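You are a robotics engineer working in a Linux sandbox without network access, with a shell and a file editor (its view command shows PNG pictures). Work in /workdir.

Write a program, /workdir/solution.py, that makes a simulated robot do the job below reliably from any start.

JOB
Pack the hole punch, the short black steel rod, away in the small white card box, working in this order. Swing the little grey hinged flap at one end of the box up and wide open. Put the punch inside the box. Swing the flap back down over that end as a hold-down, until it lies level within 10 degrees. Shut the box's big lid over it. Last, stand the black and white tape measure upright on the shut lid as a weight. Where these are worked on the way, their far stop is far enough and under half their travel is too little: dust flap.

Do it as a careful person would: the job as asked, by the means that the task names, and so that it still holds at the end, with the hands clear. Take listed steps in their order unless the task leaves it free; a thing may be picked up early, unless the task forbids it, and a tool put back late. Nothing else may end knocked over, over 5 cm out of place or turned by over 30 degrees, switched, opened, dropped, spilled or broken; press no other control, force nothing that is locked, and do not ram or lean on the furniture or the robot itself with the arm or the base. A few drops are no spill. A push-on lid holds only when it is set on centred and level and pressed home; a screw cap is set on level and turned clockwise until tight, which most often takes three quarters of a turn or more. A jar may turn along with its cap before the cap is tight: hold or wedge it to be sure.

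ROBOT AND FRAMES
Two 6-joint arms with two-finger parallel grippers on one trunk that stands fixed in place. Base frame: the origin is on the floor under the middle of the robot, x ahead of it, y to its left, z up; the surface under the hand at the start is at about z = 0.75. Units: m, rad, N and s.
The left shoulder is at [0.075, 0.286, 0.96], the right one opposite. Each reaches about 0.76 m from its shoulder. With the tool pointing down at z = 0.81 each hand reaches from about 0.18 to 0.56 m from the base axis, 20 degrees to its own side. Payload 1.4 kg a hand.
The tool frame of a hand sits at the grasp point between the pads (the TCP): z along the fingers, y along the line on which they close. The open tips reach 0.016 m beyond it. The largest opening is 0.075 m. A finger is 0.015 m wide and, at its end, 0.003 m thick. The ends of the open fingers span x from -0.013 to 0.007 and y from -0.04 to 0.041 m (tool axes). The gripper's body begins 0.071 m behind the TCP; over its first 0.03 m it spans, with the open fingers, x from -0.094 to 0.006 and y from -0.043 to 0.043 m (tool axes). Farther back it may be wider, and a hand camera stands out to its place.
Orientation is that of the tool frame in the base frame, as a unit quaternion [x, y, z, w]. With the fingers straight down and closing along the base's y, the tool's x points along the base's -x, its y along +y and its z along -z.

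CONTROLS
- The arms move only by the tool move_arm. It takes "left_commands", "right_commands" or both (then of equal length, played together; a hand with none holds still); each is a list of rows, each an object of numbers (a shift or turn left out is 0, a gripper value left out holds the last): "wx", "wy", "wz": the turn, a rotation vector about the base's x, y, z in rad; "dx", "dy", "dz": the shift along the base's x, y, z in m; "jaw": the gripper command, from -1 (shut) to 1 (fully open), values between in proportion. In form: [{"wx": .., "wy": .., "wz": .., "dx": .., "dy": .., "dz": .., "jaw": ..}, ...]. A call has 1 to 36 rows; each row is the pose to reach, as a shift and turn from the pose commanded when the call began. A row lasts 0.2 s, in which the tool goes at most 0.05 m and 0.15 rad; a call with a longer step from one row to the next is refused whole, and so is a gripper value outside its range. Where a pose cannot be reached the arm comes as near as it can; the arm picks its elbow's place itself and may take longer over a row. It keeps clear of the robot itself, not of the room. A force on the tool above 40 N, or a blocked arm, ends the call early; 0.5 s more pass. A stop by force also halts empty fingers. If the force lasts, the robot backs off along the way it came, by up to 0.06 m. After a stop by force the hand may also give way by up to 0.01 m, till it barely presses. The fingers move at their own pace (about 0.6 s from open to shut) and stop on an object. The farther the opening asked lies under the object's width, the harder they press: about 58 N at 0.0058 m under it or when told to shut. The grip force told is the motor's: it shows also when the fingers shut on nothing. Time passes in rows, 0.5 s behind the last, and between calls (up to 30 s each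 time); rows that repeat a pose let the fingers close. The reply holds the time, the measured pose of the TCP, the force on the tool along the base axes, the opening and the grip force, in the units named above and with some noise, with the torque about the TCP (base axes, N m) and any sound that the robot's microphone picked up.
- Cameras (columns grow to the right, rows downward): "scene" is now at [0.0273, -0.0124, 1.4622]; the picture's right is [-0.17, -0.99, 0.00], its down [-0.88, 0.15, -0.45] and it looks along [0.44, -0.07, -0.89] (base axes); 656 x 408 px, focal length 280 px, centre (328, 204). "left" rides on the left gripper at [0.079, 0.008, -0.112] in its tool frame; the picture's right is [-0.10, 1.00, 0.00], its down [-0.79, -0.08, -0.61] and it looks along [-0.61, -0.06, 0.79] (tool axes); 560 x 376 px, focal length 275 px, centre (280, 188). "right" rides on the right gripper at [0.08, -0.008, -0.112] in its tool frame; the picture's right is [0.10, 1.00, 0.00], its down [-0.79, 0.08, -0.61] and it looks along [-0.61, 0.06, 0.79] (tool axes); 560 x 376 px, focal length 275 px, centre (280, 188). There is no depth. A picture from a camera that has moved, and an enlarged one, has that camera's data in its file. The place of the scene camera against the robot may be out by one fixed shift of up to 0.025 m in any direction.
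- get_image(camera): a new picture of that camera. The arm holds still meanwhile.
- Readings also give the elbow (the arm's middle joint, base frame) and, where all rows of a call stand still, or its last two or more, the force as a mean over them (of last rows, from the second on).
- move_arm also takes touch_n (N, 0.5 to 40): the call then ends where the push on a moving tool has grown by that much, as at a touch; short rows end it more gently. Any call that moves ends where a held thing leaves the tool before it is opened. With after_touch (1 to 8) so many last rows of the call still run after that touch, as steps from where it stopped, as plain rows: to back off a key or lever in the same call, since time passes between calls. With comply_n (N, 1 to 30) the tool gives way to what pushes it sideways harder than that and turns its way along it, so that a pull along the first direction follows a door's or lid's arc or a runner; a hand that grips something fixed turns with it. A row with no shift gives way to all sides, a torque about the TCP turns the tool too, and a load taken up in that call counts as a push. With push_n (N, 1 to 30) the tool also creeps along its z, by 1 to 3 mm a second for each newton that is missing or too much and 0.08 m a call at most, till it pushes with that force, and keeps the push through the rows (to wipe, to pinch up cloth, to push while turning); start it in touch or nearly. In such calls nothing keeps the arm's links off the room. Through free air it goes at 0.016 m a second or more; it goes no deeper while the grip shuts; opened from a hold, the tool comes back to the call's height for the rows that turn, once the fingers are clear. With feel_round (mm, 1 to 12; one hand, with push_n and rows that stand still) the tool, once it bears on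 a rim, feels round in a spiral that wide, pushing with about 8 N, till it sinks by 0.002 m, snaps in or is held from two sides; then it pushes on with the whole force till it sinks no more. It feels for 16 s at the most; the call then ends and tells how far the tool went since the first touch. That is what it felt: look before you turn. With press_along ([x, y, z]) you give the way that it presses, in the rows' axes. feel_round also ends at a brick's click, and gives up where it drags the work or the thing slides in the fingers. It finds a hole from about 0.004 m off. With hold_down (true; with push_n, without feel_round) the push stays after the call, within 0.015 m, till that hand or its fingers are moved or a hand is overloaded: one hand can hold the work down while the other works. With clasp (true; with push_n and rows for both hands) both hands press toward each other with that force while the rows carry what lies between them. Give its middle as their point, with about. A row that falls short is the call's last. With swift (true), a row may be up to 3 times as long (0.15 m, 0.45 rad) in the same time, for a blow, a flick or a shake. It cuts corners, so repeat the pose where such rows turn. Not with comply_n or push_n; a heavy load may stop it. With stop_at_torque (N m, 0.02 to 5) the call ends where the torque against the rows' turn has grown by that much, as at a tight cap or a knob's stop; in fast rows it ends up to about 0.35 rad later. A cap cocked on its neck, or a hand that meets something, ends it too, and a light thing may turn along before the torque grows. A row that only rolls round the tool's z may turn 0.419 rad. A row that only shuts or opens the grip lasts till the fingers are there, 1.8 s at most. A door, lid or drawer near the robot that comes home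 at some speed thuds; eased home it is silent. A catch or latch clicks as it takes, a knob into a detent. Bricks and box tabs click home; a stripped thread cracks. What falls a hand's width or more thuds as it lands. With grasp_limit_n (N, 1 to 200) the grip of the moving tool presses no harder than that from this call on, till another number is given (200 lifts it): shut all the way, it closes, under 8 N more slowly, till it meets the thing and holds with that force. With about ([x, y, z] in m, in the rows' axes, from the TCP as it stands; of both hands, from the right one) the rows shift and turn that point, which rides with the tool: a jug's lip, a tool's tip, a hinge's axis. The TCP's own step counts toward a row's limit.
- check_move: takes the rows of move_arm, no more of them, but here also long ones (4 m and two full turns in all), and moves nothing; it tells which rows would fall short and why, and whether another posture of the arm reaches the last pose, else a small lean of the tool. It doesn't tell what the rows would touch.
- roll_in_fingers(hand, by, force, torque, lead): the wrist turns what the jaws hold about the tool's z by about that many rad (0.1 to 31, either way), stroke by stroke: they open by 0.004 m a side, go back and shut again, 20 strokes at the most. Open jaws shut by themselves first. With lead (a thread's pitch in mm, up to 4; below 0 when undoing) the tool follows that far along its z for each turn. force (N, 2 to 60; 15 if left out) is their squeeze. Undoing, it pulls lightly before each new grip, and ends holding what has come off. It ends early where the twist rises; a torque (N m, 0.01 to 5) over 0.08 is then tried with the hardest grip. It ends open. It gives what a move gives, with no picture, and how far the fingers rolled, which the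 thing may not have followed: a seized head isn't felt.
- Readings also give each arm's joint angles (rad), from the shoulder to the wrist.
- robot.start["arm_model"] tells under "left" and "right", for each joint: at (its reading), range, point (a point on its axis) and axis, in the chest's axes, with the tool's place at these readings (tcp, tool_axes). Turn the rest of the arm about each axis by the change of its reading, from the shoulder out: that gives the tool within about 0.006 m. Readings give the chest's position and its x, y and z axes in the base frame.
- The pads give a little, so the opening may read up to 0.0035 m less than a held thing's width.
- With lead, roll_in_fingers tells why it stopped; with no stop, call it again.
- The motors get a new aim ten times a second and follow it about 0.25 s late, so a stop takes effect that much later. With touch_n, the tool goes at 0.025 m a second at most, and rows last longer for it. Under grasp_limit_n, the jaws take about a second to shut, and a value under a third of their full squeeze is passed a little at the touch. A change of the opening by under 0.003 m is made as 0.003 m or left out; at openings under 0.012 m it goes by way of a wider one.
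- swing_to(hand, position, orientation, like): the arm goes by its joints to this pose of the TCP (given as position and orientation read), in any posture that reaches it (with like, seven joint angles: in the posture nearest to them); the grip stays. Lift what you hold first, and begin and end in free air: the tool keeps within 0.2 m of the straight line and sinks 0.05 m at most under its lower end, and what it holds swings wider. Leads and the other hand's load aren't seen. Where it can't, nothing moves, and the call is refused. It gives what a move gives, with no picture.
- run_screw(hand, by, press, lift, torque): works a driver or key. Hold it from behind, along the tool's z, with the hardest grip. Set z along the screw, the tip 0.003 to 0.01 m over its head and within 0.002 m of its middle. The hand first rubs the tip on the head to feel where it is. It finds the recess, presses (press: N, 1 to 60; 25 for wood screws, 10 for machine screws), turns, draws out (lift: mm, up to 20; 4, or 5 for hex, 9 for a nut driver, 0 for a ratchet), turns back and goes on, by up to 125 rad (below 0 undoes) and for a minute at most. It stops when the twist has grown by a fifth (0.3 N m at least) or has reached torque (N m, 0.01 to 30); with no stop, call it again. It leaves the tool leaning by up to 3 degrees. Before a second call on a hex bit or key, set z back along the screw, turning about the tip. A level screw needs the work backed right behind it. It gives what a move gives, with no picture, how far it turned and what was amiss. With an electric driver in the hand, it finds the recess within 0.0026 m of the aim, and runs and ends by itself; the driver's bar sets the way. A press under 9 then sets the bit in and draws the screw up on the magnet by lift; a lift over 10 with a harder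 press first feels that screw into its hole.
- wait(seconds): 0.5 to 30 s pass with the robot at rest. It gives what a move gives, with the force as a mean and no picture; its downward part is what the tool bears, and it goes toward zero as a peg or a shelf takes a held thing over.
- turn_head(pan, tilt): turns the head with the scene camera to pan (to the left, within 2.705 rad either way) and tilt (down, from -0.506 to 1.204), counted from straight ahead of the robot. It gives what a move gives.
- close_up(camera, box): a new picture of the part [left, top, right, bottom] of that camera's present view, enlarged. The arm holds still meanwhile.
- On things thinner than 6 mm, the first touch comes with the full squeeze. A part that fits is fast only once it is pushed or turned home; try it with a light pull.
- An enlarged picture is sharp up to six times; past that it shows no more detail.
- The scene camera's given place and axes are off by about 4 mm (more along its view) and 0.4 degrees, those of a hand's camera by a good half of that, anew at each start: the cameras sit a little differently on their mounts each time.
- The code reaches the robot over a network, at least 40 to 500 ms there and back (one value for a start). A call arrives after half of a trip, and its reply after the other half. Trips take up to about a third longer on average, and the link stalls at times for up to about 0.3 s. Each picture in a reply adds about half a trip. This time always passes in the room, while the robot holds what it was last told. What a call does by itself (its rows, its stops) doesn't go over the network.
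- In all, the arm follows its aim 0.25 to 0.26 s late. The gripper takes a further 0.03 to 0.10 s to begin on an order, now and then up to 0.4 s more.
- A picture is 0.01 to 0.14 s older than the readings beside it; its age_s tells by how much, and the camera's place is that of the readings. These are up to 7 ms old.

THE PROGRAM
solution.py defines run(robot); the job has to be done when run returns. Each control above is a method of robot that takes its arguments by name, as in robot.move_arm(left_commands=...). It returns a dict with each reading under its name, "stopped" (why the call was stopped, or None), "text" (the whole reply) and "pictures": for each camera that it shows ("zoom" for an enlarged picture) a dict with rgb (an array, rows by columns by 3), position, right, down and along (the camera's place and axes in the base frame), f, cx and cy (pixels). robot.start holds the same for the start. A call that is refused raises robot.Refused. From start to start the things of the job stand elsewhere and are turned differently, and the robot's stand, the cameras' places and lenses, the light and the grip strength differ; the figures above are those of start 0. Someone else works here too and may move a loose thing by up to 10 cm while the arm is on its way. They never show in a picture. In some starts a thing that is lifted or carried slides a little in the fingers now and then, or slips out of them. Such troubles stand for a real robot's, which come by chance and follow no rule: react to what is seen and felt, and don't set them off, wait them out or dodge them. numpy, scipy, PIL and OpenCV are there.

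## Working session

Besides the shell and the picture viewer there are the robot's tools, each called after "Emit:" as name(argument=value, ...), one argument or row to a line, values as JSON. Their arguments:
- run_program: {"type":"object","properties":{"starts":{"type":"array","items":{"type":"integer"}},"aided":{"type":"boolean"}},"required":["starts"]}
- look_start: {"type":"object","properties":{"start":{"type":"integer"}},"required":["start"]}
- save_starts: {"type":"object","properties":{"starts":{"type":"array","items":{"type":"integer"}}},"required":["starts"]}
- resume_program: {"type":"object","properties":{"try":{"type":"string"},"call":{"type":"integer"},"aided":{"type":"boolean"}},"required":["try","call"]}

Start 0 reads:
clock: 0.0
left_position: [0.2628, 0.0694, 1.0088]
left_orientation: [0.002, 1.0, -0.005, -0.001]
left_force: [-0.7, 0.1, -0.1]
left_wrist_torque: [-0.03, 0.02, -0.03]
left_finger_gap: 0.075
left_grip_force: 0.0
left_joint angles: [0.747, 0.255, 0.0, 1.424, 1.457, 1.562, 0.745]
left_elbow: [0.124, 0.2412, 1.2149]
right_position: [0.3042, -0.1343, 1.0079]
right_orientation: [-0.002, 1.0, 0.003, -0.002]
right_force: [-0.3, -0.5, -0.2]
right_wrist_torque: [0.02, 0.01, 0.02]
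right_finger_gap: 0.075
right_grip_force: 0.0
right_joint angles: [0.52, 0.239, 0.0, 1.447, 1.457, 1.566, 0.517]
right_elbow: [0.1309, -0.259, 1.2171]
chest position: [0.0002, -0.0, 0.96]
chest axes: [[1.0, -0.0002, 0.0], [0.0002, 1.0, 0.0], [0.0, 0.0, 1.0]]
head pan, tilt: [-0.168, 1.107]
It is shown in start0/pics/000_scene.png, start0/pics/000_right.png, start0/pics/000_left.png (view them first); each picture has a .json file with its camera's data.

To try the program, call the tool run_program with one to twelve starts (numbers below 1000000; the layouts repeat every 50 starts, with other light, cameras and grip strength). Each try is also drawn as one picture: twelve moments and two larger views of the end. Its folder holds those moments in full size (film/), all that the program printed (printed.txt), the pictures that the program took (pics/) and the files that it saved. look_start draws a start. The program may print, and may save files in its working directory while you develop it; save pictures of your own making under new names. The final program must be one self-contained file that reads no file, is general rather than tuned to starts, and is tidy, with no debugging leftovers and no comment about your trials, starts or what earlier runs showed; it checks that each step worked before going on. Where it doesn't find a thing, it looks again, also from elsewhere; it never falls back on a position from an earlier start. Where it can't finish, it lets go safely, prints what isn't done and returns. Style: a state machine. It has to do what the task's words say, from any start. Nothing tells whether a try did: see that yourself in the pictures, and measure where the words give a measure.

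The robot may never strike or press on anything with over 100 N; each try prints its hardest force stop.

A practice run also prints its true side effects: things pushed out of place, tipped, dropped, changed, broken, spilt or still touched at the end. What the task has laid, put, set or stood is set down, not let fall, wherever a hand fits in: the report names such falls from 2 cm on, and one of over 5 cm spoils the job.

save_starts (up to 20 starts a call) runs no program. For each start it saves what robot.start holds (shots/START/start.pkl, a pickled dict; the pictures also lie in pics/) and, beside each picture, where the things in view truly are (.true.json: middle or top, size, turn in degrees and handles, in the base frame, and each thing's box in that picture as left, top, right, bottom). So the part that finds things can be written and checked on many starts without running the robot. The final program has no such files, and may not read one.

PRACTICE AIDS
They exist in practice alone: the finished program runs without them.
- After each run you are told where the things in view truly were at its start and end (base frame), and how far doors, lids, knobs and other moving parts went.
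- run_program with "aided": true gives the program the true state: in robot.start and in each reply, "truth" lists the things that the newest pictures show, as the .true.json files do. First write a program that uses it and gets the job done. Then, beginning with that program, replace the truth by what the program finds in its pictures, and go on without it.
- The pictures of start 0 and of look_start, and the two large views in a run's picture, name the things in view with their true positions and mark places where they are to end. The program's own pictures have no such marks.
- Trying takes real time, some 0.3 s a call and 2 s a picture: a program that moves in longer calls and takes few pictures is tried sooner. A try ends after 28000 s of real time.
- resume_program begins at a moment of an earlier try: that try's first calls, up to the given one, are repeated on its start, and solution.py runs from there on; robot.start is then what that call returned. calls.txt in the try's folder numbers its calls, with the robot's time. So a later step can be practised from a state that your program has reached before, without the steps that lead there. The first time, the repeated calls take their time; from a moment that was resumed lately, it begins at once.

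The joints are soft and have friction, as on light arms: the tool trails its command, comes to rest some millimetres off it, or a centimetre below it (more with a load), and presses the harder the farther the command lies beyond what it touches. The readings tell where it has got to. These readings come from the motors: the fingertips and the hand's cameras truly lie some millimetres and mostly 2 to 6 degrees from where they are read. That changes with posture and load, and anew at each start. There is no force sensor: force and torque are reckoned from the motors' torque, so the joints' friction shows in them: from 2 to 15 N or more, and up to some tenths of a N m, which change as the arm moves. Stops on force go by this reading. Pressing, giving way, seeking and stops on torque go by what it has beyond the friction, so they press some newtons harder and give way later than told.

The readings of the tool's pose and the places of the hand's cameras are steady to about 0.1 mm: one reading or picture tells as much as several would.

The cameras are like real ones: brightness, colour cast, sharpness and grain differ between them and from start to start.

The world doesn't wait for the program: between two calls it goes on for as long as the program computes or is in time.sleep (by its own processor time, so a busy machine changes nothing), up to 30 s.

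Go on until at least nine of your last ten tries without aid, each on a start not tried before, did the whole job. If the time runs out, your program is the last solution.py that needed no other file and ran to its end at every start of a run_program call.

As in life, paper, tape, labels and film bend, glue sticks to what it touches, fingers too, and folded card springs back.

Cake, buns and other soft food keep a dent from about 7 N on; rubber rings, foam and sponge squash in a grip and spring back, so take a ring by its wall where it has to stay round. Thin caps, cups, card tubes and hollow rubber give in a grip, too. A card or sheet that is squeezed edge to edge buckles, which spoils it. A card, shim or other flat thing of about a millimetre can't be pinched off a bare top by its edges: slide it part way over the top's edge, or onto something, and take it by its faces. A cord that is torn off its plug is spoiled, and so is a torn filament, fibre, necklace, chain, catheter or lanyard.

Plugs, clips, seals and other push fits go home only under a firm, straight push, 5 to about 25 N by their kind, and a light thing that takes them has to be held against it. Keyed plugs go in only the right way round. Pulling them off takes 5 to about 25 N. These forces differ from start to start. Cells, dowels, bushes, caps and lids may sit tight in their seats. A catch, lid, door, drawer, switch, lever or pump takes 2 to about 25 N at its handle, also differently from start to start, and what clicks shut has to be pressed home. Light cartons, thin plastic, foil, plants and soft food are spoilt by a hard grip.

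```bash
cd /workdir; ls -laR . | head -50; cat start0/pics/*.json; nproc; free -g
```

```text
.:
total 16
drwxr-xr-x  4 agent agent 4096 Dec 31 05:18 .
drwxr-xr-x 22 root  root  4096 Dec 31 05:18 ..
drwxr-xr-x  2 agent agent 4096 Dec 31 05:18 pics
drwxr-xr-x  3 agent agent 4096 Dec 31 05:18 start0

./pics:
total 8
drwxr-xr-x 2 agent agent 4096 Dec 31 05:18 .
drwxr-xr-x 4 agent agent 4096 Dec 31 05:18 ..

./start0:
total 12
drwxr-xr-x 3 agent agent 4096 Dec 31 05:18 .
drwxr-xr-x 4 agent agent 4096 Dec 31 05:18 ..
drwxr-xr-x 2 agent agent 4096 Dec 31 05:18 pics

./start0/pics:
total 988
drwxr-xr-x 2 agent agent   4096 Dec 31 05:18 .
drwxr-xr-x 3 agent agent   4096 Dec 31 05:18 ..
-rw-r--r-- 1 agent agent    200 Jan  1  1970 000_left.json
-rw-r--r-- 1 agent agent 310706 Jan  1  1970 000_left.png
-rw-r--r-- 1 agent agent    197 Jan  1  1970 000_right.json
-rw-r--r-- 1 agent agent 318031 Jan  1  1970 000_right.png
-rw-r--r-- 1 agent agent    197 Jan  1  1970 000_scene.json
-rw-r--r-- 1 agent agent 356773 Jan  1  1970 000_scene.png
{"position": [0.1829, 0.0798, 1.1216], "right": [0.1008, 0.9948, -0.0103], "down": [0.7879, -0.0735, 0.6114], "along": [0.6075, -0.0697, -0.7912], "f": 275.1, "cx": 280.0, "cy": 188.0, "age_s": 0.096}{"position": [0.2252, -0.1427, 1.1196], "right": [-0.1004, 0.995, 0.0049], "down": [0.789, 0.0766, 0.6095], "along": [0.6061, 0.0652, -0.7928], "f": 275.1, "cx": 280.0, "cy": 188.0, "age_s": 0.107}{"position": [0.0273, -0.0124, 1.4622], "right": [-0.167, -0.986, 0.0], "down": [-0.8819, 0.1494, -0.4472], "along": [0.441, -0.0747, -0.8944], "f": 280.1, "cx": 328.0, "cy": 204.0, "age_s": 0.106}2
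               total        used        free      shared  buff/cache   available
Mem:               3           0           3           0           0           3
Swap:              0           0           0
```

View /workdir/start0/pics/000_scene.png

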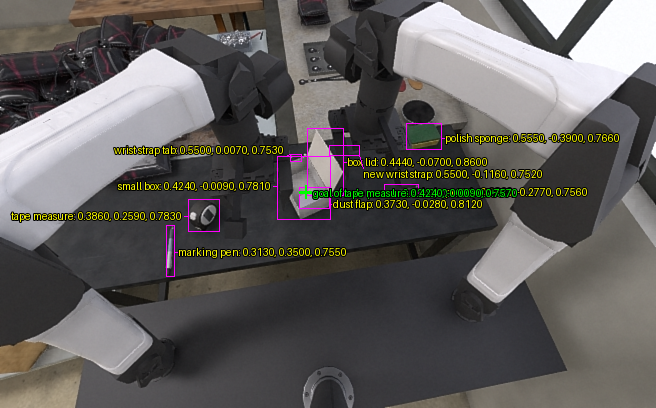

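View /workdir/start0/pics/000_right.png

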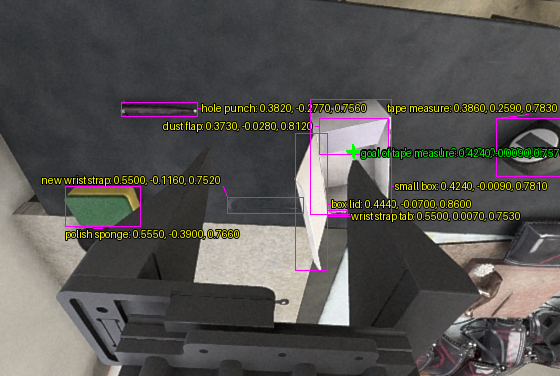

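View /workdir/start0/pics/000_left.png

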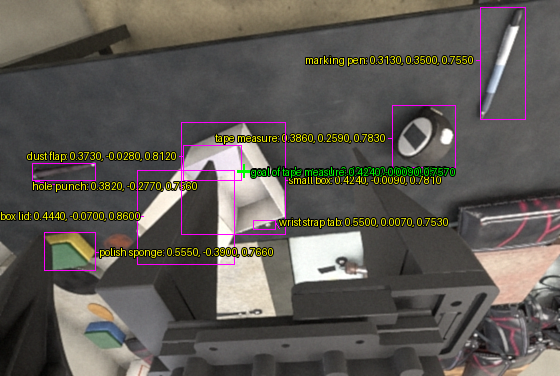

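Emit:
save_starts(
  starts=[0,1,2,3,4,5,6,7,8,9,10,11,12,13,14,15,16,17,18,19],
)

```text
shots/0: start.pkl, pics/000_scene.true.json, pics/000_right.true.json, pics/000_left.true.json
shots/1: start.pkl, pics/000_scene.true.json, pics/000_right.true.json, pics/000_left.true.json
shots/2: start.pkl, pics/000_scene.true.json, pics/000_right.true.json, pics/000_left.true.json
shots/3: start.pkl, pics/000_scene.true.json, pics/000_right.true.json, pics/000_left.true.json
shots/4: start.pkl, pics/000_scene.true.json, pics/000_right.true.json, pics/000_left.true.json
shots/5: start.pkl, pics/000_scene.true.json, pics/000_right.true.json, pics/000_left.true.json
shots/6: start.pkl, pics/000_scene.true.json, pics/000_right.true.json, pics/000_left.true.json
shots/7: start.pkl, pics/000_scene.true.json, pics/000_right.true.json, pics/000_left.true.json
shots/8: start.pkl, pics/000_scene.true.json, pics/000_right.true.json, pics/000_left.true.json
shots/9: start.pkl, pics/000_scene.true.json, pics/000_right.true.json, pics/000_left.true.json
shots/10: start.pkl, pics/000_scene.true.json, pics/000_right.true.json, pics/000_left.true.json
shots/11: start.pkl, pics/000_scene.true.json, pics/000_right.true.json, pics/000_left.true.json
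shots/12: start.pkl, pics/000_scene.true.json, pics/000_right.true.json, pics/000_left.true.json
shots/13: start.pkl, pics/000_scene.true.json, pics/000_right.true.json, pics/000_left.true.json
shots/14: start.pkl, pics/000_scene.true.json, pics/000_right.true.json, pics/000_left.true.json
shots/15: start.pkl, pics/000_scene.true.json, pics/000_right.true.json, pics/000_left.true.json
shots/16: start.pkl, pics/000_scene.true.json, pics/000_right.true.json, pics/000_left.true.json
shots/17: start.pkl, pics/000_scene.true.json, pics/000_right.true.json, pics/000_left.true.json
shots/18: start.pkl, pics/000_scene.true.json, pics/000_right.true.json, pics/000_left.true.json
shots/19: start.pkl, pics/000_scene.true.json, pics/000_right.true.json, pics/000_left.true.json
```

Emit:
look_start(
  start=1,
)

```text
clock: 0.0
left_position: [0.2677, 0.0476, 1.0089]
left_orientation: [0.002, 1.0, -0.004, -0.001]
left_force: [-0.9, -0.5, -0.5]
left_wrist_torque: [0.01, 0.0, 0.0]
left_finger_gap: 0.0749
left_grip_force: 0.1
left_joint angles: [0.784, 0.333, 0.0, 1.319, 1.484, 1.564, 0.78]
left_elbow: [0.1348, 0.2249, 1.2091]
right_position: [0.2851, -0.1748, 1.0078]
right_orientation: [-0.002, 1.0, -0.003, 0.002]
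right_force: [1.1, 0.4, -0.9]
right_wrist_torque: [0.01, -0.02, 0.03]
right_finger_gap: 0.0749
right_grip_force: 0.1
right_joint angles: [0.44, 0.098, 0.0, 1.613, 1.431, 1.576, 0.435]
right_elbow: [0.101, -0.2809, 1.2231]
chest position: [-0.0, 0.0001, 0.96]
chest axes: [[1.0, -0.0002, 0.0], [0.0002, 1.0, 0.0], [0.0, 0.0, 1.0]]
head pan, tilt: [-0.401, 1.162]
pictures: runs/002_start1/pics/000_scene.png, runs/002_start1/pics/000_right.png, runs/002_start1/pics/000_left.png
```

```bash
cd /workdir; ls -R shots/0; cat shots/0/pics/000_scene.true.json; echo; python3 -c "
import pickle
d=pickle.load(open('shots/0/start.pkl','rb'))
for k,v in d.items():
    if k=='pictures':
        for c,p in v.items(): print(c,{a:(b if a!='rgb' else b.shape) for a,b in p.items()})
    else: print(k,repr(v))
"; python3 -c "import cv2,numpy,scipy,sys;print(cv2.__version__,numpy.__version__,scipy.__version__,sys.version)"; pip list 2>/dev/null; which gcc g++
```

```text
shots/0:
pics
start.pkl

shots/0/pics:
000_left.json
000_left.png
000_left.true.json
000_right.json
000_right.png
000_right.true.json
000_scene.json
000_scene.png
000_scene.true.json
{"time_s": 0.0, "things": [{"name": "dust flap", "centre": [0.373, -0.028, 0.812], "moves": "turns", "axis": [0.31, -0.95, 0.0], "pivot": [0.357, -0.031, 0.812], "now": -0.0, "shut_open": [-5.0, 130.0], "box": [299, 187, 329, 208]}, {"name": "hole punch", "centre": [0.382, -0.277, 0.756], "size": [0.017, 0.015, 0.095], "yaw": 0.0, "tilt": 88, "foot_top_z": [0.744, 0.768], "box": [384, 184, 418, 195]}, {"name": "small white box", "top": [0.424, -0.009, 0.753], "size": [0.13, 0.08], "yaw": -162.0}, {"name": "box lid", "centre": [0.444, -0.07, 0.86], "handles": [[0.447, -0.081, 0.897]], "moves": "turns", "axis": [0.95, 0.31, 0.0], "pivot": [0.438, -0.052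, 0.812], "now": 110.0, "shut_open": [0.0, 150.0], "box": [307, 128, 343, 195]}, {"name": "tape measure", "centre": [0.386, 0.259, 0.783], "size": [0.072, 0.032, 0.067], "yaw": 147.0, "tilt": 1, "foot_top_z": [0.75, 0.817], "box": [188, 199, 219, 231]}, {"name": "small box", "centre": [0.424, -0.009, 0.781], "size": [0.14, 0.09, 0.062], "yaw": -162.0, "tilt": 0, "foot_top_z": [0.75, 0.812], "box": [277, 156, 330, 219]}, {"name": "new wrist strap", "centre": [0.55, -0.116, 0.752], "corners": [[0.558, -0.188, 0.752], [0.552, -0.038, 0.752], [0.548, -0.038, 0.752], [0.542, -0.188, 0.752]], "top_z": 0.752, "box": [329, 145, 359, 155]}, {"name": "marking pen", "centre": [0.313, 0.35, 0.755], "size": [0.011, 0.009, 0.135], "yaw": -90.0, "tilt": 90, "foot_top_z": [0.75, 0.759], "box": [166, 225, 174, 276]}, {"name": "wrist strap tab", "centre": [0.55, 0.007, 0.753], "size": [0.047, 0.027, 0.006], "yaw": -90.0, "tilt": 0, "foot_top_z": [0.75, 0.756], "box": [290, 154, 301, 161]}, {"name": "polish sponge", "centre": [0.555, -0.39, 0.766], "corners": [[0.588, -0.433, 0.753], [0.582, -0.343, 0.753], [0.522, -0.347, 0.753], [0.528, -0.437, 0.767]], "top_z": 0.782, "box": [406, 123, 441, 149]}]}
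stopped None
text 'clock: 0.0\nleft_position: [0.2628, 0.0694, 1.0088]\nleft_orientation: [0.002, 1.0, -0.005, -0.001]\nleft_force: [-0.7, 0.1, -0.1]\nleft_wrist_torque: [-0.03, 0.02, -0.03]\nleft_finger_gap: 0.075\nleft_grip_force: 0.0\nleft_joint angles: [0.747, 0.255, 0.0, 1.424, 1.457, 1.562, 0.745]\nleft_elbow: [0.124, 0.2412, 1.2149]\nright_position: [0.3042, -0.1343, 1.0079]\nright_orientation: [-0.002, 1.0, 0.003, -0.002]\nright_force: [-0.3, -0.5, -0.2]\nright_wrist_torque: [0.02, 0.01, 0.02]\nright_finger_gap: 0.075\nright_grip_force: 0.0\nright_joint angles: [0.52, 0.239, 0.0, 1.447, 1.457, 1.566, 0.517]\nright_elbow: [0.1309, -0.259, 1.2171]\nchest position: [0.0002, -0.0, 0.96]\nchest axes: [[1.0, -0.0002, 0.0], [0.0002, 1.0, 0.0], [0.0, 0.0, 1.0]]\nhead pan, tilt: [-0.168, 1.107]'
clock 0.0
left_position [0.2628, 0.0694, 1.0088]
left_orientation [0.002, 1.0, -0.005, -0.001]
left_force [-0.7, 0.1, -0.1]
left_wrist_torque [-0.03, 0.02, -0.03]
left_finger_gap 0.075
left_grip_force 0.0
left_joint angles [0.747, 0.255, 0.0, 1.424, 1.457, 1.562, 0.745]
left_elbow [0.124, 0.2412, 1.2149]
right_position [0.3042, -0.1343, 1.0079]
right_orientation [-0.002, 1.0, 0.003, -0.002]
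right_force [-0.3, -0.5, -0.2]
right_wrist_torque [0.02, 0.01, 0.02]
right_finger_gap 0.075
right_grip_force 0.0
right_joint angles [0.52, 0.239, 0.0, 1.447, 1.457, 1.566, 0.517]
right_elbow [0.1309, -0.259, 1.2171]
chest position [0.0002, -0.0, 0.96]
chest axes [[1.0, -0.0002, 0.0], [0.0002, 1.0, 0.0], [0.0, 0.0, 1.0]]
head pan, tilt [-0.168, 1.107]
scene {'position': array([ 0.0273, -0.0124,  1.4622]), 'right': array([-0.167, -0.986,  0.   ]), 'down': array([-0.8819,  0.1494, -0.4472]), 'along': array([ 0.441 , -0.0747, -0.8944]), 'f': 280.1, 'cx': 328.0, 'cy': 204.0, 'age_s': 0.106, 'rgb': (408, 656, 3)}
right {'position': array([ 0.2252, -0.1427,  1.1196]), 'right': array([-0.1004,  0.995 ,  0.0049]), 'down': array([0.789 , 0.0766, 0.6095]), 'along': array([ 0.6061,  0.0652, -0.7928]), 'f': 275.1, 'cx': 280.0, 'cy': 188.0, 'age_s': 0.107, 'rgb': (376, 560, 3)}
left {'position': array([0.1829, 0.0798, 1.1216]), 'right': array([ 0.1008,  0.9948, -0.0103]), 'down': array([ 0.7879, -0.0735,  0.6114]), 'along': array([ 0.6075, -0.0697, -0.7912]), 'f': 275.1, 'cx': 280.0, 'cy': 188.0, 'age_s': 0.096, 'rgb': (376, 560, 3)}
arm_model {'left': {'at': [0.7477, 0.25499, 0.0, 1.42332, 1.45787, 1.56242, 0.74438], 'range': [[-2.58309, 3.01942], [-1.53589, 2.05949], [0.0, 0.0], [0.03491, 3.05433], [-1.53589, 1.53589], [0.03491, 3.10669], [-2.05949, 2.05949]], 'point': [[0.06, 0.3, -0.0409], [0.0746, 0.2864, 0.0], [0.0746, 0.2864, 0.0], [0.1235, 0.2411, 0.2555], [0.3068, 0.0711, 0.2888], [0.3361, 0.044, 0.215], [0.3071, 0.0705, 0.1795]], 'axis': [[0.0, 0.0, -1.0], [0.68, 0.7332, 0.0], [0.0, 0.0, 0.0], [0.68, 0.7332, 0.0], [0.68, 0.7332, 0.0], [0.7332, -0.68, 0.0054], [0.0018, 0.0099, 1.0]], 'slides': [False, False, False, False, False, False, False], 'tcp': [0.2628, 0.0693, 0.0486],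 'tool_axes': [[-1.0, 0.0033, 0.0017], [0.0033, 0.9999, -0.0099], [-0.0018, -0.0099, -1.0]]}, 'right': {'at': [0.51924, 0.23841, 0.0, 1.44723, 1.45665, 1.56469, 0.51644], 'range': [[-2.58309, 3.01942], [-1.53589, 2.05949], [0.0, 0.0], [0.03491, 3.05433], [-1.53589, 1.53589], [0.03491, 3.10669], [-2.05949, 2.05949]], 'point': [[0.06, -0.3, -0.0409], [0.0774, -0.2901, 0.0], [0.0774, -0.2901, 0.0], [0.1315, -0.2591, 0.2565], [0.3488, -0.1349, 0.288], [0.383, -0.1154, 0.214], [0.3486, -0.1348, 0.1787]], 'axis': [[0.0, 0.0, 1.0], [-0.4962, 0.8682, 0.0], [0.0, 0.0, 0.0], [-0.4962, 0.8682, 0.0], [-0.4962, 0.8682, 0.0], [-0.8682, -0.4962, 0.0007], [-0.0036, 0.0049, -1.0]], 'slides': [False, False, False, False, False, False, False], 'tcp': [0.3041, -0.1343, 0.0479], 'tool_axes': [[-1.0, -0.0029, 0.0036], [-0.0029, 1.0, 0.0049], [-0.0036, 0.0049, -1.0]]}}
4.12.0 2.3.5 1.16.1 3.13.15 (main, Aug  5 2026, 12:25:43) [GCC 15.3.0]which: no gcc in (/usr/local/sbin:/usr/local/bin:/usr/sbin:/usr/bin:/sbin:/bin)
which: no g++ in (/usr/local/sbin:/usr/local/bin:/usr/sbin:/usr/bin:/sbin:/bin)
```

View /workdir/runs/002_start1/pics/000_scene.png

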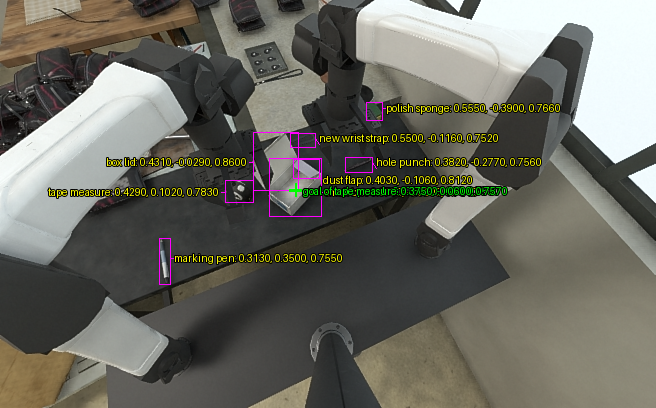

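Emit:
save_starts(
  starts=[20,21,22,23,24,25,26,27,28,29,30,31,32,33,34,35,36,37],
)

```text
shots/20: start.pkl, pics/000_scene.true.json, pics/000_right.true.json, pics/000_left.true.json
shots/21: start.pkl, pics/000_scene.true.json, pics/000_right.true.json, pics/000_left.true.json
shots/22: start.pkl, pics/000_scene.true.json, pics/000_right.true.json, pics/000_left.true.json
shots/23: start.pkl, pics/000_scene.true.json, pics/000_right.true.json, pics/000_left.true.json
shots/24: start.pkl, pics/000_scene.true.json, pics/000_right.true.json, pics/000_left.true.json
shots/25: start.pkl, pics/000_scene.true.json, pics/000_right.true.json, pics/000_left.true.json
shots/26: start.pkl, pics/000_scene.true.json, pics/000_right.true.json, pics/000_left.true.json
shots/27: start.pkl, pics/000_scene.true.json, pics/000_right.true.json, pics/000_left.true.json
shots/28: start.pkl, pics/000_scene.true.json, pics/000_right.true.json, pics/000_left.true.json
shots/29: start.pkl, pics/000_scene.true.json, pics/000_right.true.json, pics/000_left.true.json
shots/30: start.pkl, pics/000_scene.true.json, pics/000_right.true.json, pics/000_left.true.json
shots/31: start.pkl, pics/000_scene.true.json, pics/000_right.true.json, pics/000_left.true.json
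shots/32: start.pkl, pics/000_scene.true.json, pics/000_right.true.json, pics/000_left.true.json
shots/33: start.pkl, pics/000_scene.true.json, pics/000_right.true.json, pics/000_left.true.json
shots/34: start.pkl, pics/000_scene.true.json, pics/000_right.true.json, pics/000_left.true.json
shots/35: start.pkl, pics/000_scene.true.json, pics/000_right.true.json, pics/000_left.true.json
shots/36: start.pkl, pics/000_scene.true.json, pics/000_right.true.json, pics/000_left.true.json
shots/37: start.pkl, pics/000_scene.true.json, pics/000_right.true.json, pics/000_left.true.json
```

```bash
cd /workdir; mkdir -p dev; cat > dev/tab.py <<'E'
import json,glob,pickle,os,numpy as np
def truth(s):
    T={}
    for f in glob.glob(f'/workdir/shots/{s}/pics/*.true.json'):
        for t in json.load(open(f))['things']: T[t['name']]=t
    return T
if __name__=='__main__':
  for s in sorted(int(x) for x in os.listdir('shots')):
    T=truth(s)
    g=lambda n,k:T.get(n,{}).get(k)
    print(s,'box',g('small box','centre'),g('small box','yaw'),g('small box','size'),'flap',g('dust flap','now'),'lid',g('box lid','now'),'| punch',g('hole punch','centre'),g('hole punch','yaw'),'| tape',g('tape measure','centre'),g('tape measure','yaw'),g('tape measure','tilt'))
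    print('      ',[(n,t.get('centre')) for n,t in T.items() if n not in('small box','dust flap','box lid','hole punch','tape measure','small white box')])
E
python3 dev/tab.py
```

```text
0 box [0.424, -0.009, 0.781] -162.0 [0.14, 0.09, 0.062] flap -0.0 lid 110.0 | punch [0.382, -0.277, 0.756] 0.0 | tape [0.386, 0.259, 0.783] 147.0 1
       [('new wrist strap', [0.55, -0.116, 0.752]), ('marking pen', [0.313, 0.35, 0.755]), ('wrist strap tab', [0.55, 0.007, 0.753]), ('polish sponge', [0.555, -0.39, 0.766])]
1 box [0.375, -0.06, 0.781] -61.0 [0.14, 0.09, 0.062] flap -0.0 lid 110.0 | punch [0.382, -0.277, 0.756] 0.0 | tape [0.429, 0.102, 0.783] -134.0 1
       [('new wrist strap', [0.55, -0.116, 0.752]), ('marking pen', [0.313, 0.35, 0.755]), ('polish sponge', [0.555, -0.39, 0.766])]
2 box [0.385, 0.045, 0.781] -37.0 [0.14, 0.09, 0.062] flap -0.0 lid 110.0 | punch [0.382, -0.227, 0.756] 0.0 | tape [0.341, 0.299, 0.783] -7.0 1
       [('marking pen', [0.313, 0.4, 0.755]), ('new wrist strap', [0.55, -0.066, 0.752]), ('wrist strap tab', [0.55, 0.057, 0.753]), ('strap end', [0.55, 0.024, 0.752])]
3 box [0.481, 0.028, 0.781] -94.0 [0.14, 0.09, 0.062] flap -0.0 lid 110.0 | punch [0.382, -0.177, 0.756] 0.0 | tape [0.466, 0.428, 0.783] 136.0 1
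       [('wrist strap tab', [0.55, 0.107, 0.753]), ('marking pen', [0.313, 0.45, 0.755]), ('new wrist strap', [0.55, -0.016, 0.752]), ('polish sponge', [0.555, -0.29, 0.766])]
4 box [0.496, 0.069, 0.781] -86.0 [0.14, 0.09, 0.062] flap -0.0 lid 110.0 | punch [0.432, -0.227, 0.756] 0.0 | tape [0.437, 0.23, 0.783] -88.0 1
       [('marking pen', [0.363, 0.4, 0.755]), ('new wrist strap', [0.6, -0.066, 0.752])]
5 box [0.381, 0.083, 0.781] -99.0 [0.14, 0.09, 0.062] flap -0.0 lid 110.0 | punch [0.382, -0.177, 0.756] 0.0 | tape [0.414, 0.295, 0.783] -179.0 1
       [('marking pen', [0.313, 0.45, 0.755]), ('wrist strap tab', [0.55, 0.107, 0.753]), ('new wrist strap', [0.55, -0.016, 0.752]), ('ring tab', [0.694, 0.26, 0.753])]
6 box [0.386, 0.064, 0.781] -79.0 [0.14, 0.09, 0.062] flap -0.0 lid 110.0 | punch [0.382, -0.227, 0.756] 0.0 | tape [0.491, 0.123, 0.783] -99.0 1
       [('marking pen', [0.313, 0.4, 0.755]), ('strap end', [0.55, 0.024, 0.752]), ('new wrist strap', [0.55, -0.066, 0.752])]
7 box [0.383, 0.022, 0.781] -73.0 [0.14, 0.09, 0.062] flap -0.0 lid 110.0 | punch [0.332, -0.177, 0.756] 0.0 | tape [0.385, 0.29, 0.783] 110.0 1
       [('wrist strap tab', [0.5, 0.107, 0.753]), ('new wrist strap', [0.5, -0.016, 0.752]), ('polish sponge', [0.505, -0.29, 0.766]), ('marking pen', [0.263, 0.45, 0.755]), ('polish tin', [0.6, -0.31, 0.759]), ('ring tab', [0.644, 0.26, 0.753])]
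8 box [0.448, 0.088, 0.781] -120.0 [0.14, 0.09, 0.062] flap -0.0 lid 110.0 | punch [0.382, -0.177, 0.756] 0.0 | tape [0.509, 0.312, 0.783] 111.0 1
       [('marking pen', [0.313, 0.45, 0.755]), ('new wrist strap', [0.55, -0.016, 0.752]), ('polish sponge', [0.555, -0.29, 0.766])]
9 box [0.381, -0.048, 0.781] -42.0 [0.14, 0.09, 0.062] flap -0.0 lid 110.0 | punch [0.382, -0.277, 0.756] 0.0 | tape [0.48, 0.235, 0.783] -1.0 1
       [('new wrist strap', [0.55, -0.116, 0.752]), ('marking pen', [0.313, 0.35, 0.755]), ('strap end', [0.55, -0.026, 0.752]), ('polish sponge', [0.555, -0.39, 0.766])]
10 box [0.318, -0.052, 0.781] -81.0 [0.14, 0.09, 0.062] flap -0.0 lid 110.0 | punch [0.332, -0.277, 0.756] 0.0 | tape [0.391, 0.252, 0.783] -174.0 1
       [('new wrist strap', [0.5, -0.116, 0.752]), ('wrist strap tab', [0.5, 0.007, 0.753]), ('strap end', [0.5, -0.026, 0.752]), ('marking pen', [0.263, 0.35, 0.755]), ('polish sponge', [0.505, -0.39, 0.766])]
11 box [0.428, 0.054, 0.781] -86.0 [0.14, 0.09, 0.062] flap -0.0 lid 110.0 | punch [0.432, -0.227, 0.756] 0.0 | tape [0.508, 0.372, 0.783] -114.0 1
       [('marking pen', [0.363, 0.4, 0.755]), ('new wrist strap', [0.6, -0.066, 0.752])]
12 box [0.383, -0.023, 0.781] -107.0 [0.14, 0.09, 0.062] flap -0.0 lid 110.0 | punch [0.332, -0.227, 0.756] 0.0 | tape [0.334, 0.325, 0.783] 105.0 1
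       [('new wrist strap', [0.5, -0.066, 0.752]), ('wrist strap tab', [0.5, 0.057, 0.753]), ('strap end', [0.5, 0.024, 0.752]), ('polish sponge', [0.505, -0.34, 0.766]), ('marking pen', [0.263, 0.4, 0.755]), ('polish tin', [0.6, -0.36, 0.759])]
13 box [0.483, 0.005, 0.781] -90.0 [0.14, 0.09, 0.062] flap -0.0 lid 110.0 | punch [0.482, -0.228, 0.756] 0.0 | tape [0.49, 0.269, 0.783] 22.0 1
       [('marking pen', [0.413, 0.4, 0.755]), ('new wrist strap', [0.65, -0.066, 0.752])]
14 box [0.372, -0.034, 0.781] -96.0 [0.14, 0.09, 0.062] flap -0.0 lid 110.0 | punch [0.382, -0.227, 0.756] 0.0 | tape [0.401, 0.314, 0.783] 161.0 1
       [('wrist strap tab', [0.55, 0.057, 0.753]), ('strap end', [0.55, 0.024, 0.752]), ('marking pen', [0.313, 0.4, 0.755]), ('new wrist strap', [0.55, -0.066, 0.752]), ('polish sponge', [0.555, -0.34, 0.766])]
15 box [0.402, 0.042, 0.781] -128.0 [0.14, 0.09, 0.062] flap -0.0 lid 110.0 | punch [0.382, -0.177, 0.756] 0.0 | tape [0.405, 0.267, 0.783] 24.0 1
       [('wrist strap tab', [0.55, 0.107, 0.753]), ('strap end', [0.55, 0.074, 0.752]), ('new wrist strap', [0.55, -0.016, 0.752]), ('polish sponge', [0.555, -0.29, 0.766]), ('marking pen', [0.313, 0.45, 0.755])]
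16 box [0.473, 0.091, 0.781] -83.0 [0.14, 0.09, 0.062] flap -0.0 lid 110.0 | punch [0.382, -0.177, 0.756] 0.0 | tape [0.442, 0.358, 0.783] -59.0 1
       [('marking pen', [0.313, 0.45, 0.755]), ('new wrist strap', [0.55, -0.016, 0.752]), ('polish sponge', [0.555, -0.29, 0.766]), ('ring tab', [0.694, 0.26, 0.753])]
17 box [0.395, 0.041, 0.781] -45.0 [0.14, 0.09, 0.062] flap -0.0 lid 110.0 | punch [0.332, -0.227, 0.756] 0.0 | tape [0.367, 0.273, 0.783] -27.0 1
       [('marking pen', [0.263, 0.4, 0.755]), ('new wrist strap', [0.5, -0.066, 0.752]), ('ring tab', [0.644, 0.21, 0.753]), ('polish sponge', [0.505, -0.34, 0.766]), ('leather blank', [0.663, 0.176, 0.751])]
18 box [0.352, 0.113, 0.781] -104.0 [0.14, 0.09, 0.062] flap -0.0 lid 110.0 | punch [0.382, -0.177, 0.756] 0.0 | tape [0.467, 0.29, 0.783] -129.0 1
       [('marking pen', [0.313, 0.45, 0.755]), ('wrist strap tab', [0.55, 0.107, 0.753]), ('new wrist strap', [0.55, -0.016, 0.752]), ('strap end', [0.55, 0.074, 0.752]), ('polish sponge', [0.555, -0.29, 0.766])]
19 box [0.451, 0.034, 0.781] -39.0 [0.14, 0.09, 0.062] flap -0.0 lid 110.0 | punch [0.482, -0.228, 0.756] 0.0 | tape [0.482, 0.33, 0.783] 100.0 1
       [('marking pen', [0.413, 0.4, 0.755])]
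20 box [0.452, 0.02, 0.781] -81.0 [0.14, 0.09, 0.062] flap -0.0 lid 110.0 | punch [0.382, -0.227, 0.756] 0.0 | tape [0.417, 0.213, 0.783] 47.0 1
       [('marking pen', [0.313, 0.4, 0.755]), ('new wrist strap', [0.55, -0.066, 0.752]), ('polish sponge', [0.555, -0.34, 0.766])]
21 box [0.377, -0.031, 0.781] -52.0 [0.14, 0.09, 0.062] flap -0.0 lid 110.0 | punch [0.382, -0.277, 0.756] 0.0 | tape [0.394, 0.168, 0.783] 177.0 1
       [('new wrist strap', [0.55, -0.116, 0.752]), ('polish sponge', [0.555, -0.39, 0.766]), ('wrist strap tab', [0.55, 0.007, 0.753]), ('marking pen', [0.313, 0.35, 0.755]), ('polish tin', [0.65, -0.41, 0.759])]
22 box [0.385, 0.003, 0.781] -52.0 [0.14, 0.09, 0.062] flap -0.0 lid 110.0 | punch [0.332, -0.227, 0.756] 0.0 | tape [0.322, 0.178, 0.783] -81.0 1
       [('new wrist strap', [0.5, -0.066, 0.752]), ('polish sponge', [0.505, -0.34, 0.766]), ('marking pen', [0.263, 0.4, 0.755]), ('polish tin', [0.6, -0.36, 0.759])]
23 box [0.41, 0.005, 0.781] -74.0 [0.14, 0.09, 0.062] flap -0.0 lid 110.0 | punch [0.432, -0.228, 0.756] 0.0 | tape [0.5, 0.165, 0.783] -29.0 1
       [('new wrist strap', [0.6, -0.066, 0.752]), ('marking pen', [0.363, 0.4, 0.755]), ('polish sponge', [0.605, -0.34, 0.766])]
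24 box [0.474, -0.031, 0.781] -103.0 [0.14, 0.09, 0.062] flap -0.0 lid 110.0 | punch [0.382, -0.277, 0.756] 0.0 | tape [0.466, 0.241, 0.783] 126.0 1
       [('marking pen', [0.313, 0.35, 0.755]), ('new wrist strap', [0.55, -0.116, 0.752]), ('polish sponge', [0.555, -0.39, 0.766])]
25 box [0.463, -0.017, 0.781] -130.0 [0.14, 0.09, 0.062] flap -0.0 lid 110.0 | punch [0.482, -0.228, 0.756] 0.0 | tape [0.463, 0.188, 0.783] 10.0 1
       [('marking pen', [0.413, 0.4, 0.755])]
26 box [0.415, 0.027, 0.781] -136.0 [0.14, 0.09, 0.062] flap -0.0 lid 110.0 | punch [0.382, -0.177, 0.756] 0.0 | tape [0.47, 0.282, 0.783] 117.0 1
       [('new wrist strap', [0.55, -0.016, 0.752]), ('wrist strap tab', [0.55, 0.107, 0.753]), ('strap end', [0.55, 0.074, 0.752]), ('polish sponge', [0.555, -0.29, 0.766]), ('marking pen', [0.313, 0.45, 0.755])]
27 box [0.417, 0.138, 0.781] -93.0 [0.14, 0.09, 0.062] flap -0.0 lid 110.0 | punch [0.382, -0.227, 0.756] 0.0 | tape [0.408, 0.311, 0.783] -43.0 1
       [('marking pen', [0.313, 0.4, 0.755]), ('new wrist strap', [0.55, -0.066, 0.752]), ('strap end', [0.55, 0.024, 0.752]), ('wrist strap tab', [0.55, 0.057, 0.753]), ('strapless pouch', [0.588, 0.508, 0.776]), ('pouch mouth', [0.595, 0.508, 0.793])]
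28 box [0.441, -0.041, 0.781] -108.0 [0.14, 0.09, 0.062] flap -0.0 lid 110.0 | punch [0.382, -0.277, 0.756] 0.0 | tape [0.367, 0.175, 0.783] 26.0 1
       [('marking pen', [0.313, 0.35, 0.755]), ('wrist strap tab', [0.55, 0.007, 0.753]), ('new wrist strap', [0.55, -0.116, 0.752]), ('polish sponge', [0.555, -0.39, 0.766])]
29 box [0.447, 0.018, 0.781] -78.0 [0.14, 0.09, 0.062] flap -0.0 lid 110.0 | punch [0.382, -0.177, 0.756] 0.0 | tape [0.44, 0.433, 0.783] -151.0 1
       [('wrist strap tab', [0.55, 0.107, 0.753]), ('new wrist strap', [0.55, -0.016, 0.752]), ('polish sponge', [0.555, -0.29, 0.766]), ('marking pen', [0.313, 0.45, 0.755])]
30 box [0.381, -0.071, 0.781] -46.0 [0.14, 0.09, 0.062] flap -0.0 lid 110.0 | punch [0.382, -0.277, 0.756] 0.0 | tape [0.45, 0.274, 0.783] -135.0 1
       [('new wrist strap', [0.55, -0.116, 0.752]), ('wrist strap tab', [0.55, 0.007, 0.753]), ('marking pen', [0.313, 0.35, 0.755]), ('polish sponge', [0.555, -0.39, 0.766])]
31 box [0.387, -0.054, 0.781] -49.0 [0.14, 0.09, 0.062] flap -0.0 lid 110.0 | punch [0.432, -0.278, 0.756] 0.0 | tape [0.529, 0.266, 0.783] 100.0 1
       [('marking pen', [0.363, 0.35, 0.755]), ('new wrist strap', [0.6, -0.116, 0.752]), ('wrist strap tab', [0.6, 0.007, 0.753]), ('strap end', [0.6, -0.026, 0.752])]
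32 box [0.343, -0.076, 0.781] -34.0 [0.14, 0.09, 0.062] flap -0.0 lid 110.0 | punch [0.382, -0.277, 0.756] 0.0 | tape [0.449, 0.146, 0.783] 38.0 1
       [('polish sponge', [0.555, -0.39, 0.766]), ('wrist strap tab', [0.55, 0.007, 0.753]), ('strap end', [0.55, -0.026, 0.752]), ('new wrist strap', [0.55, -0.116, 0.752]), ('marking pen', [0.313, 0.35, 0.755])]
33 box [0.523, -0.027, 0.781] -78.0 [0.14, 0.09, 0.062] flap -0.0 lid 110.0 | punch [0.432, -0.228, 0.756] 0.0 | tape [0.498, 0.4, 0.783] 170.0 1
       [('new wrist strap', [0.6, -0.066, 0.752]), ('marking pen', [0.363, 0.4, 0.755]), ('wrist strap tab', [0.6, 0.057, 0.753]), ('polish sponge', [0.605, -0.34, 0.766])]
34 box [0.41, 0.041, 0.781] -86.0 [0.14, 0.09, 0.062] flap -0.0 lid 110.0 | punch [0.382, -0.227, 0.756] 0.0 | tape [0.351, 0.296, 0.783] 100.0 1
       [('marking pen', [0.313, 0.4, 0.755]), ('new wrist strap', [0.55, -0.066, 0.752]), ('polish sponge', [0.555, -0.34, 0.766])]
35 box [0.475, 0.075, 0.781] -93.0 [0.14, 0.09, 0.062] flap -0.0 lid 110.0 | punch [0.382, -0.177, 0.756] 0.0 | tape [0.454, 0.316, 0.783] -2.0 1
       [('new wrist strap', [0.55, -0.016, 0.752]), ('polish sponge', [0.555, -0.29, 0.766]), ('marking pen', [0.313, 0.45, 0.755])]
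36 box [0.414, 0.059, 0.781] -90.0 [0.14, 0.09, 0.062] flap -0.0 lid 110.0 | punch [0.332, -0.227, 0.756] 0.0 | tape [0.365, 0.252, 0.783] 13.0 1
       [('new wrist strap', [0.5, -0.066, 0.752]), ('marking pen', [0.263, 0.4, 0.755]), ('ring tab', [0.644, 0.21, 0.753]), ('polish sponge', [0.505, -0.34, 0.766]), ('leather blank', [0.663, 0.176, 0.751])]
37 box [0.371, -0.002, 0.781] -122.0 [0.14, 0.09, 0.062] flap -0.0 lid 110.0 | punch [0.382, -0.227, 0.756] 0.0 | tape [0.455, 0.35, 0.783] -36.0 1
       [('new wrist strap', [0.55, -0.066, 0.752]), ('wrist strap tab', [0.55, 0.057, 0.753]), ('strap end', [0.55, 0.024, 0.752]), ('marking pen', [0.313, 0.4, 0.755]), ('polish sponge', [0.555, -0.34, 0.766])]
```

```bash
cd /workdir; cat > dev/mont.py <<'E'
import sys,cv2,numpy as np
def mont(files,out,cols=3,scale=1.0,labels=None):
    ims=[cv2.imread(f) if isinstance(f,str) else f for f in files]
    ims=[cv2.resize(i,None,fx=scale,fy=scale,interpolation=cv2.INTER_AREA if scale<1 else cv2.INTER_CUBIC) for i in ims]
    h=max(i.shape[0] for i in ims); w=max(i.shape[1] for i in ims)
    rows=(len(ims)+cols-1)//cols
    M=np.zeros((rows*h,cols*w,3),np.uint8)
    for k,i in enumerate(ims):
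        i=i.copy()
        l=labels[k] if labels else (files[k][-34:] if isinstance(files[k],str) else str(k))
        cv2.putText(i,l,(3,12),0,0.4,(0,255,255),1)
        M[k//cols*h:k//cols*h+i.shape[0],k%cols*w:k%cols*w+i.shape[1]]=i
    cv2.imwrite(out,M)
if __name__=='__main__':
    mont(sys.argv[4:],sys.argv[1],int(sys.argv[2]),float(sys.argv[3]))
E
python3 dev/mont.py dev/m1.png 3 1 shots/{0,2,3}/pics/000_{scene,right,left}.png; cat shots/3/pics/000_scene.true.json
```

```text
{"time_s": 0.0, "things": [{"name": "dust flap", "centre": [0.48, -0.026, 0.812], "moves": "turns", "axis": [1.0, -0.06, 0.0], "pivot": [0.477, -0.042, 0.812], "now": -0.0, "shut_open": [-5.0, 130.0], "box": [370, 243, 386, 268]}, {"name": "hole punch", "centre": [0.382, -0.177, 0.756], "size": [0.017, 0.015, 0.095], "yaw": 0.0, "tilt": 88, "foot_top_z": [0.744, 0.768], "box": [409, 304, 447, 315]}, {"name": "small white box", "top": [0.481, 0.028, 0.753], "size": [0.13, 0.08], "yaw": -94.0}, {"name": "box lid", "centre": [0.545, 0.024, 0.86], "handles": [[0.556, 0.023, 0.897]], "moves": "turns", "axis": [0.06, 1.0, 0.0], "pivot": [0.526, 0.025, 0.812], "now": 110.0, "shut_open": [0.0, 150.0], "box": [340, 203, 393, 243]}, {"name": "tape measure", "centre": [0.466, 0.428, 0.783], "size": [0.072, 0.032, 0.067], "yaw": 136.0, "tilt": 1, "foot_top_z": [0.75, 0.817], "box": [218, 221, 245, 246]}, {"name": "small box", "centre": [0.481, 0.028, 0.781], "size": [0.14, 0.09, 0.062], "yaw": -94.0, "tilt": 0, "foot_top_z": [0.75, 0.812], "box": [331, 232, 386, 280]}, {"name": "wrist strap tab", "centre": [0.55, 0.107, 0.753], "size": [0.047, 0.027, 0.006], "yaw": -90.0, "tilt": 0, "foot_top_z": [0.75, 0.756], "box": [329, 233, 338, 240]}, {"name": "marking pen", "centre": [0.313, 0.45, 0.755], "size":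 [0.011, 0.009, 0.135], "yaw": -90.0, "tilt": 90, "foot_top_z": [0.75, 0.759], "box": [186, 259, 213, 302]}, {"name": "new wrist strap", "centre": [0.55, -0.016, 0.752], "corners": [[0.558, -0.088, 0.752], [0.552, 0.062, 0.752], [0.548, 0.062, 0.752], [0.542, -0.088, 0.752]], "top_z": 0.752}, {"name": "polish sponge", "centre": [0.555, -0.29, 0.766], "corners": [[0.588, -0.333, 0.753], [0.582, -0.243, 0.753], [0.522, -0.247, 0.753], [0.528, -0.337, 0.767]], "top_z": 0.782, "box": [453, 247, 487, 274]}]}
```

View /workdir/dev/m1.png

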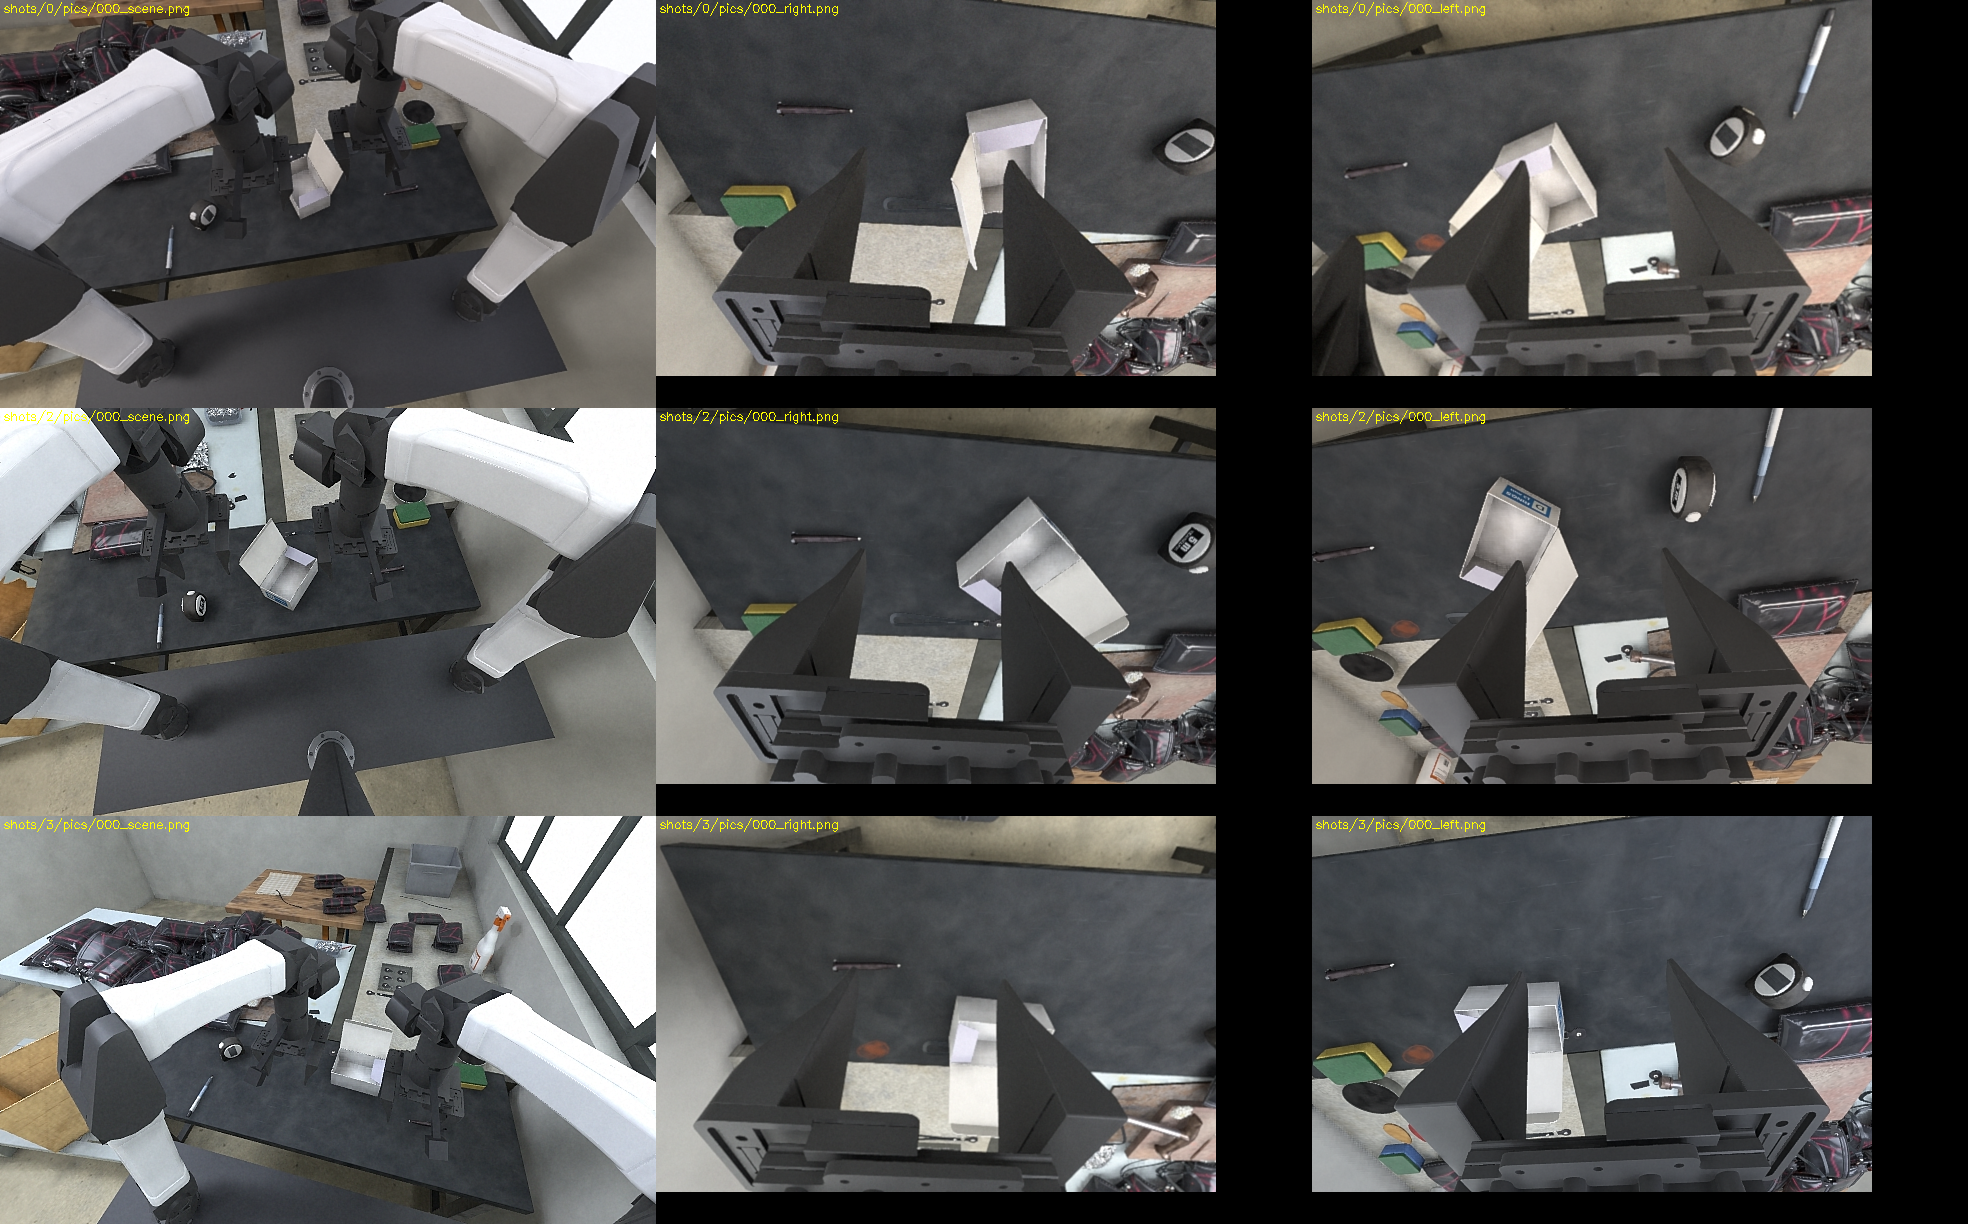

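```bash
cd /workdir; cat > solution.py <<'E'
import numpy as np, pickle
from scipy.spatial.transform import Rotation as Rot
def rows(d,w,n,jaw=None):
    out=[]
    for i in range(1,n+1):
        r=dict(zip(('dx','dy','dz'),map(float,np.array(d)*i/n)))
        r.update(zip(('wx','wy','wz'),map(float,np.array(w)*i/n)))
        if jaw is not None: r['jaw']=jaw
        out.append(r)
    return out
def proj(p,X):
    d=np.array(X)-p['position']; z=d@p['along']
    return p['cx']+p['f']*(d@p['right'])/z,p['cy']+p['f']*(d@p['down'])/z
def run(robot):
    L=[robot.start]
    def log(r):
        L.append(r); print(r['text']); print({k:v for k,v in r.items() if k not in('text','pictures','truth')}.keys(), {c:{a:(b if a!='rgb' else b.shape) for a,b in p.items()} for c,p in r.get('pictures',{}).items()}); print(); return r
    print([a for a in dir(robot) if not a.startswith('_')])
    T={t['name']:t for t in robot.start['truth']}
    r=log(robot.move_arm(left_commands=rows([0,0.3,0.05],[0,0,0],8),right_commands=rows([-0.03,-0.28,0.05],[0,0,0],8)))
    r=log(robot.turn_head(pan=0,tilt=1.05))
    r=log(robot.get_image(camera='scene'))
    p=r['pictures']['scene']
    for n,s in (('small box',60),('hole punch',35),('tape measure',35)):
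        u,v=proj(p,T[n]['centre'])
        log(robot.close_up(camera='scene',box=[int(u-s),int(v-s),int(u+s),int(v+s)]))
    log(robot.check_move(left_commands=[dict(dx=0.6)]))
    # look at the grippers
    r=log(robot.move_arm(left_commands=rows([0.1,-0.33,0.0],[-1.4,0,0],12),right_commands=rows([0.08,0.33,-0.05],[0,0,0],12,-1)))
    log(robot.get_image(camera='left'))
    log(robot.get_image(camera='right'))
    r=log(robot.get_image(camera='scene'))
    u,v=proj(r['pictures']['scene'],r['left_position'])
    log(robot.close_up(camera='scene',box=[int(u-130),int(v-80),int(u+30),int(v+80)]))
    pickle.dump(L,open('log.pkl','wb'))
E
```

```text
(no output)
```

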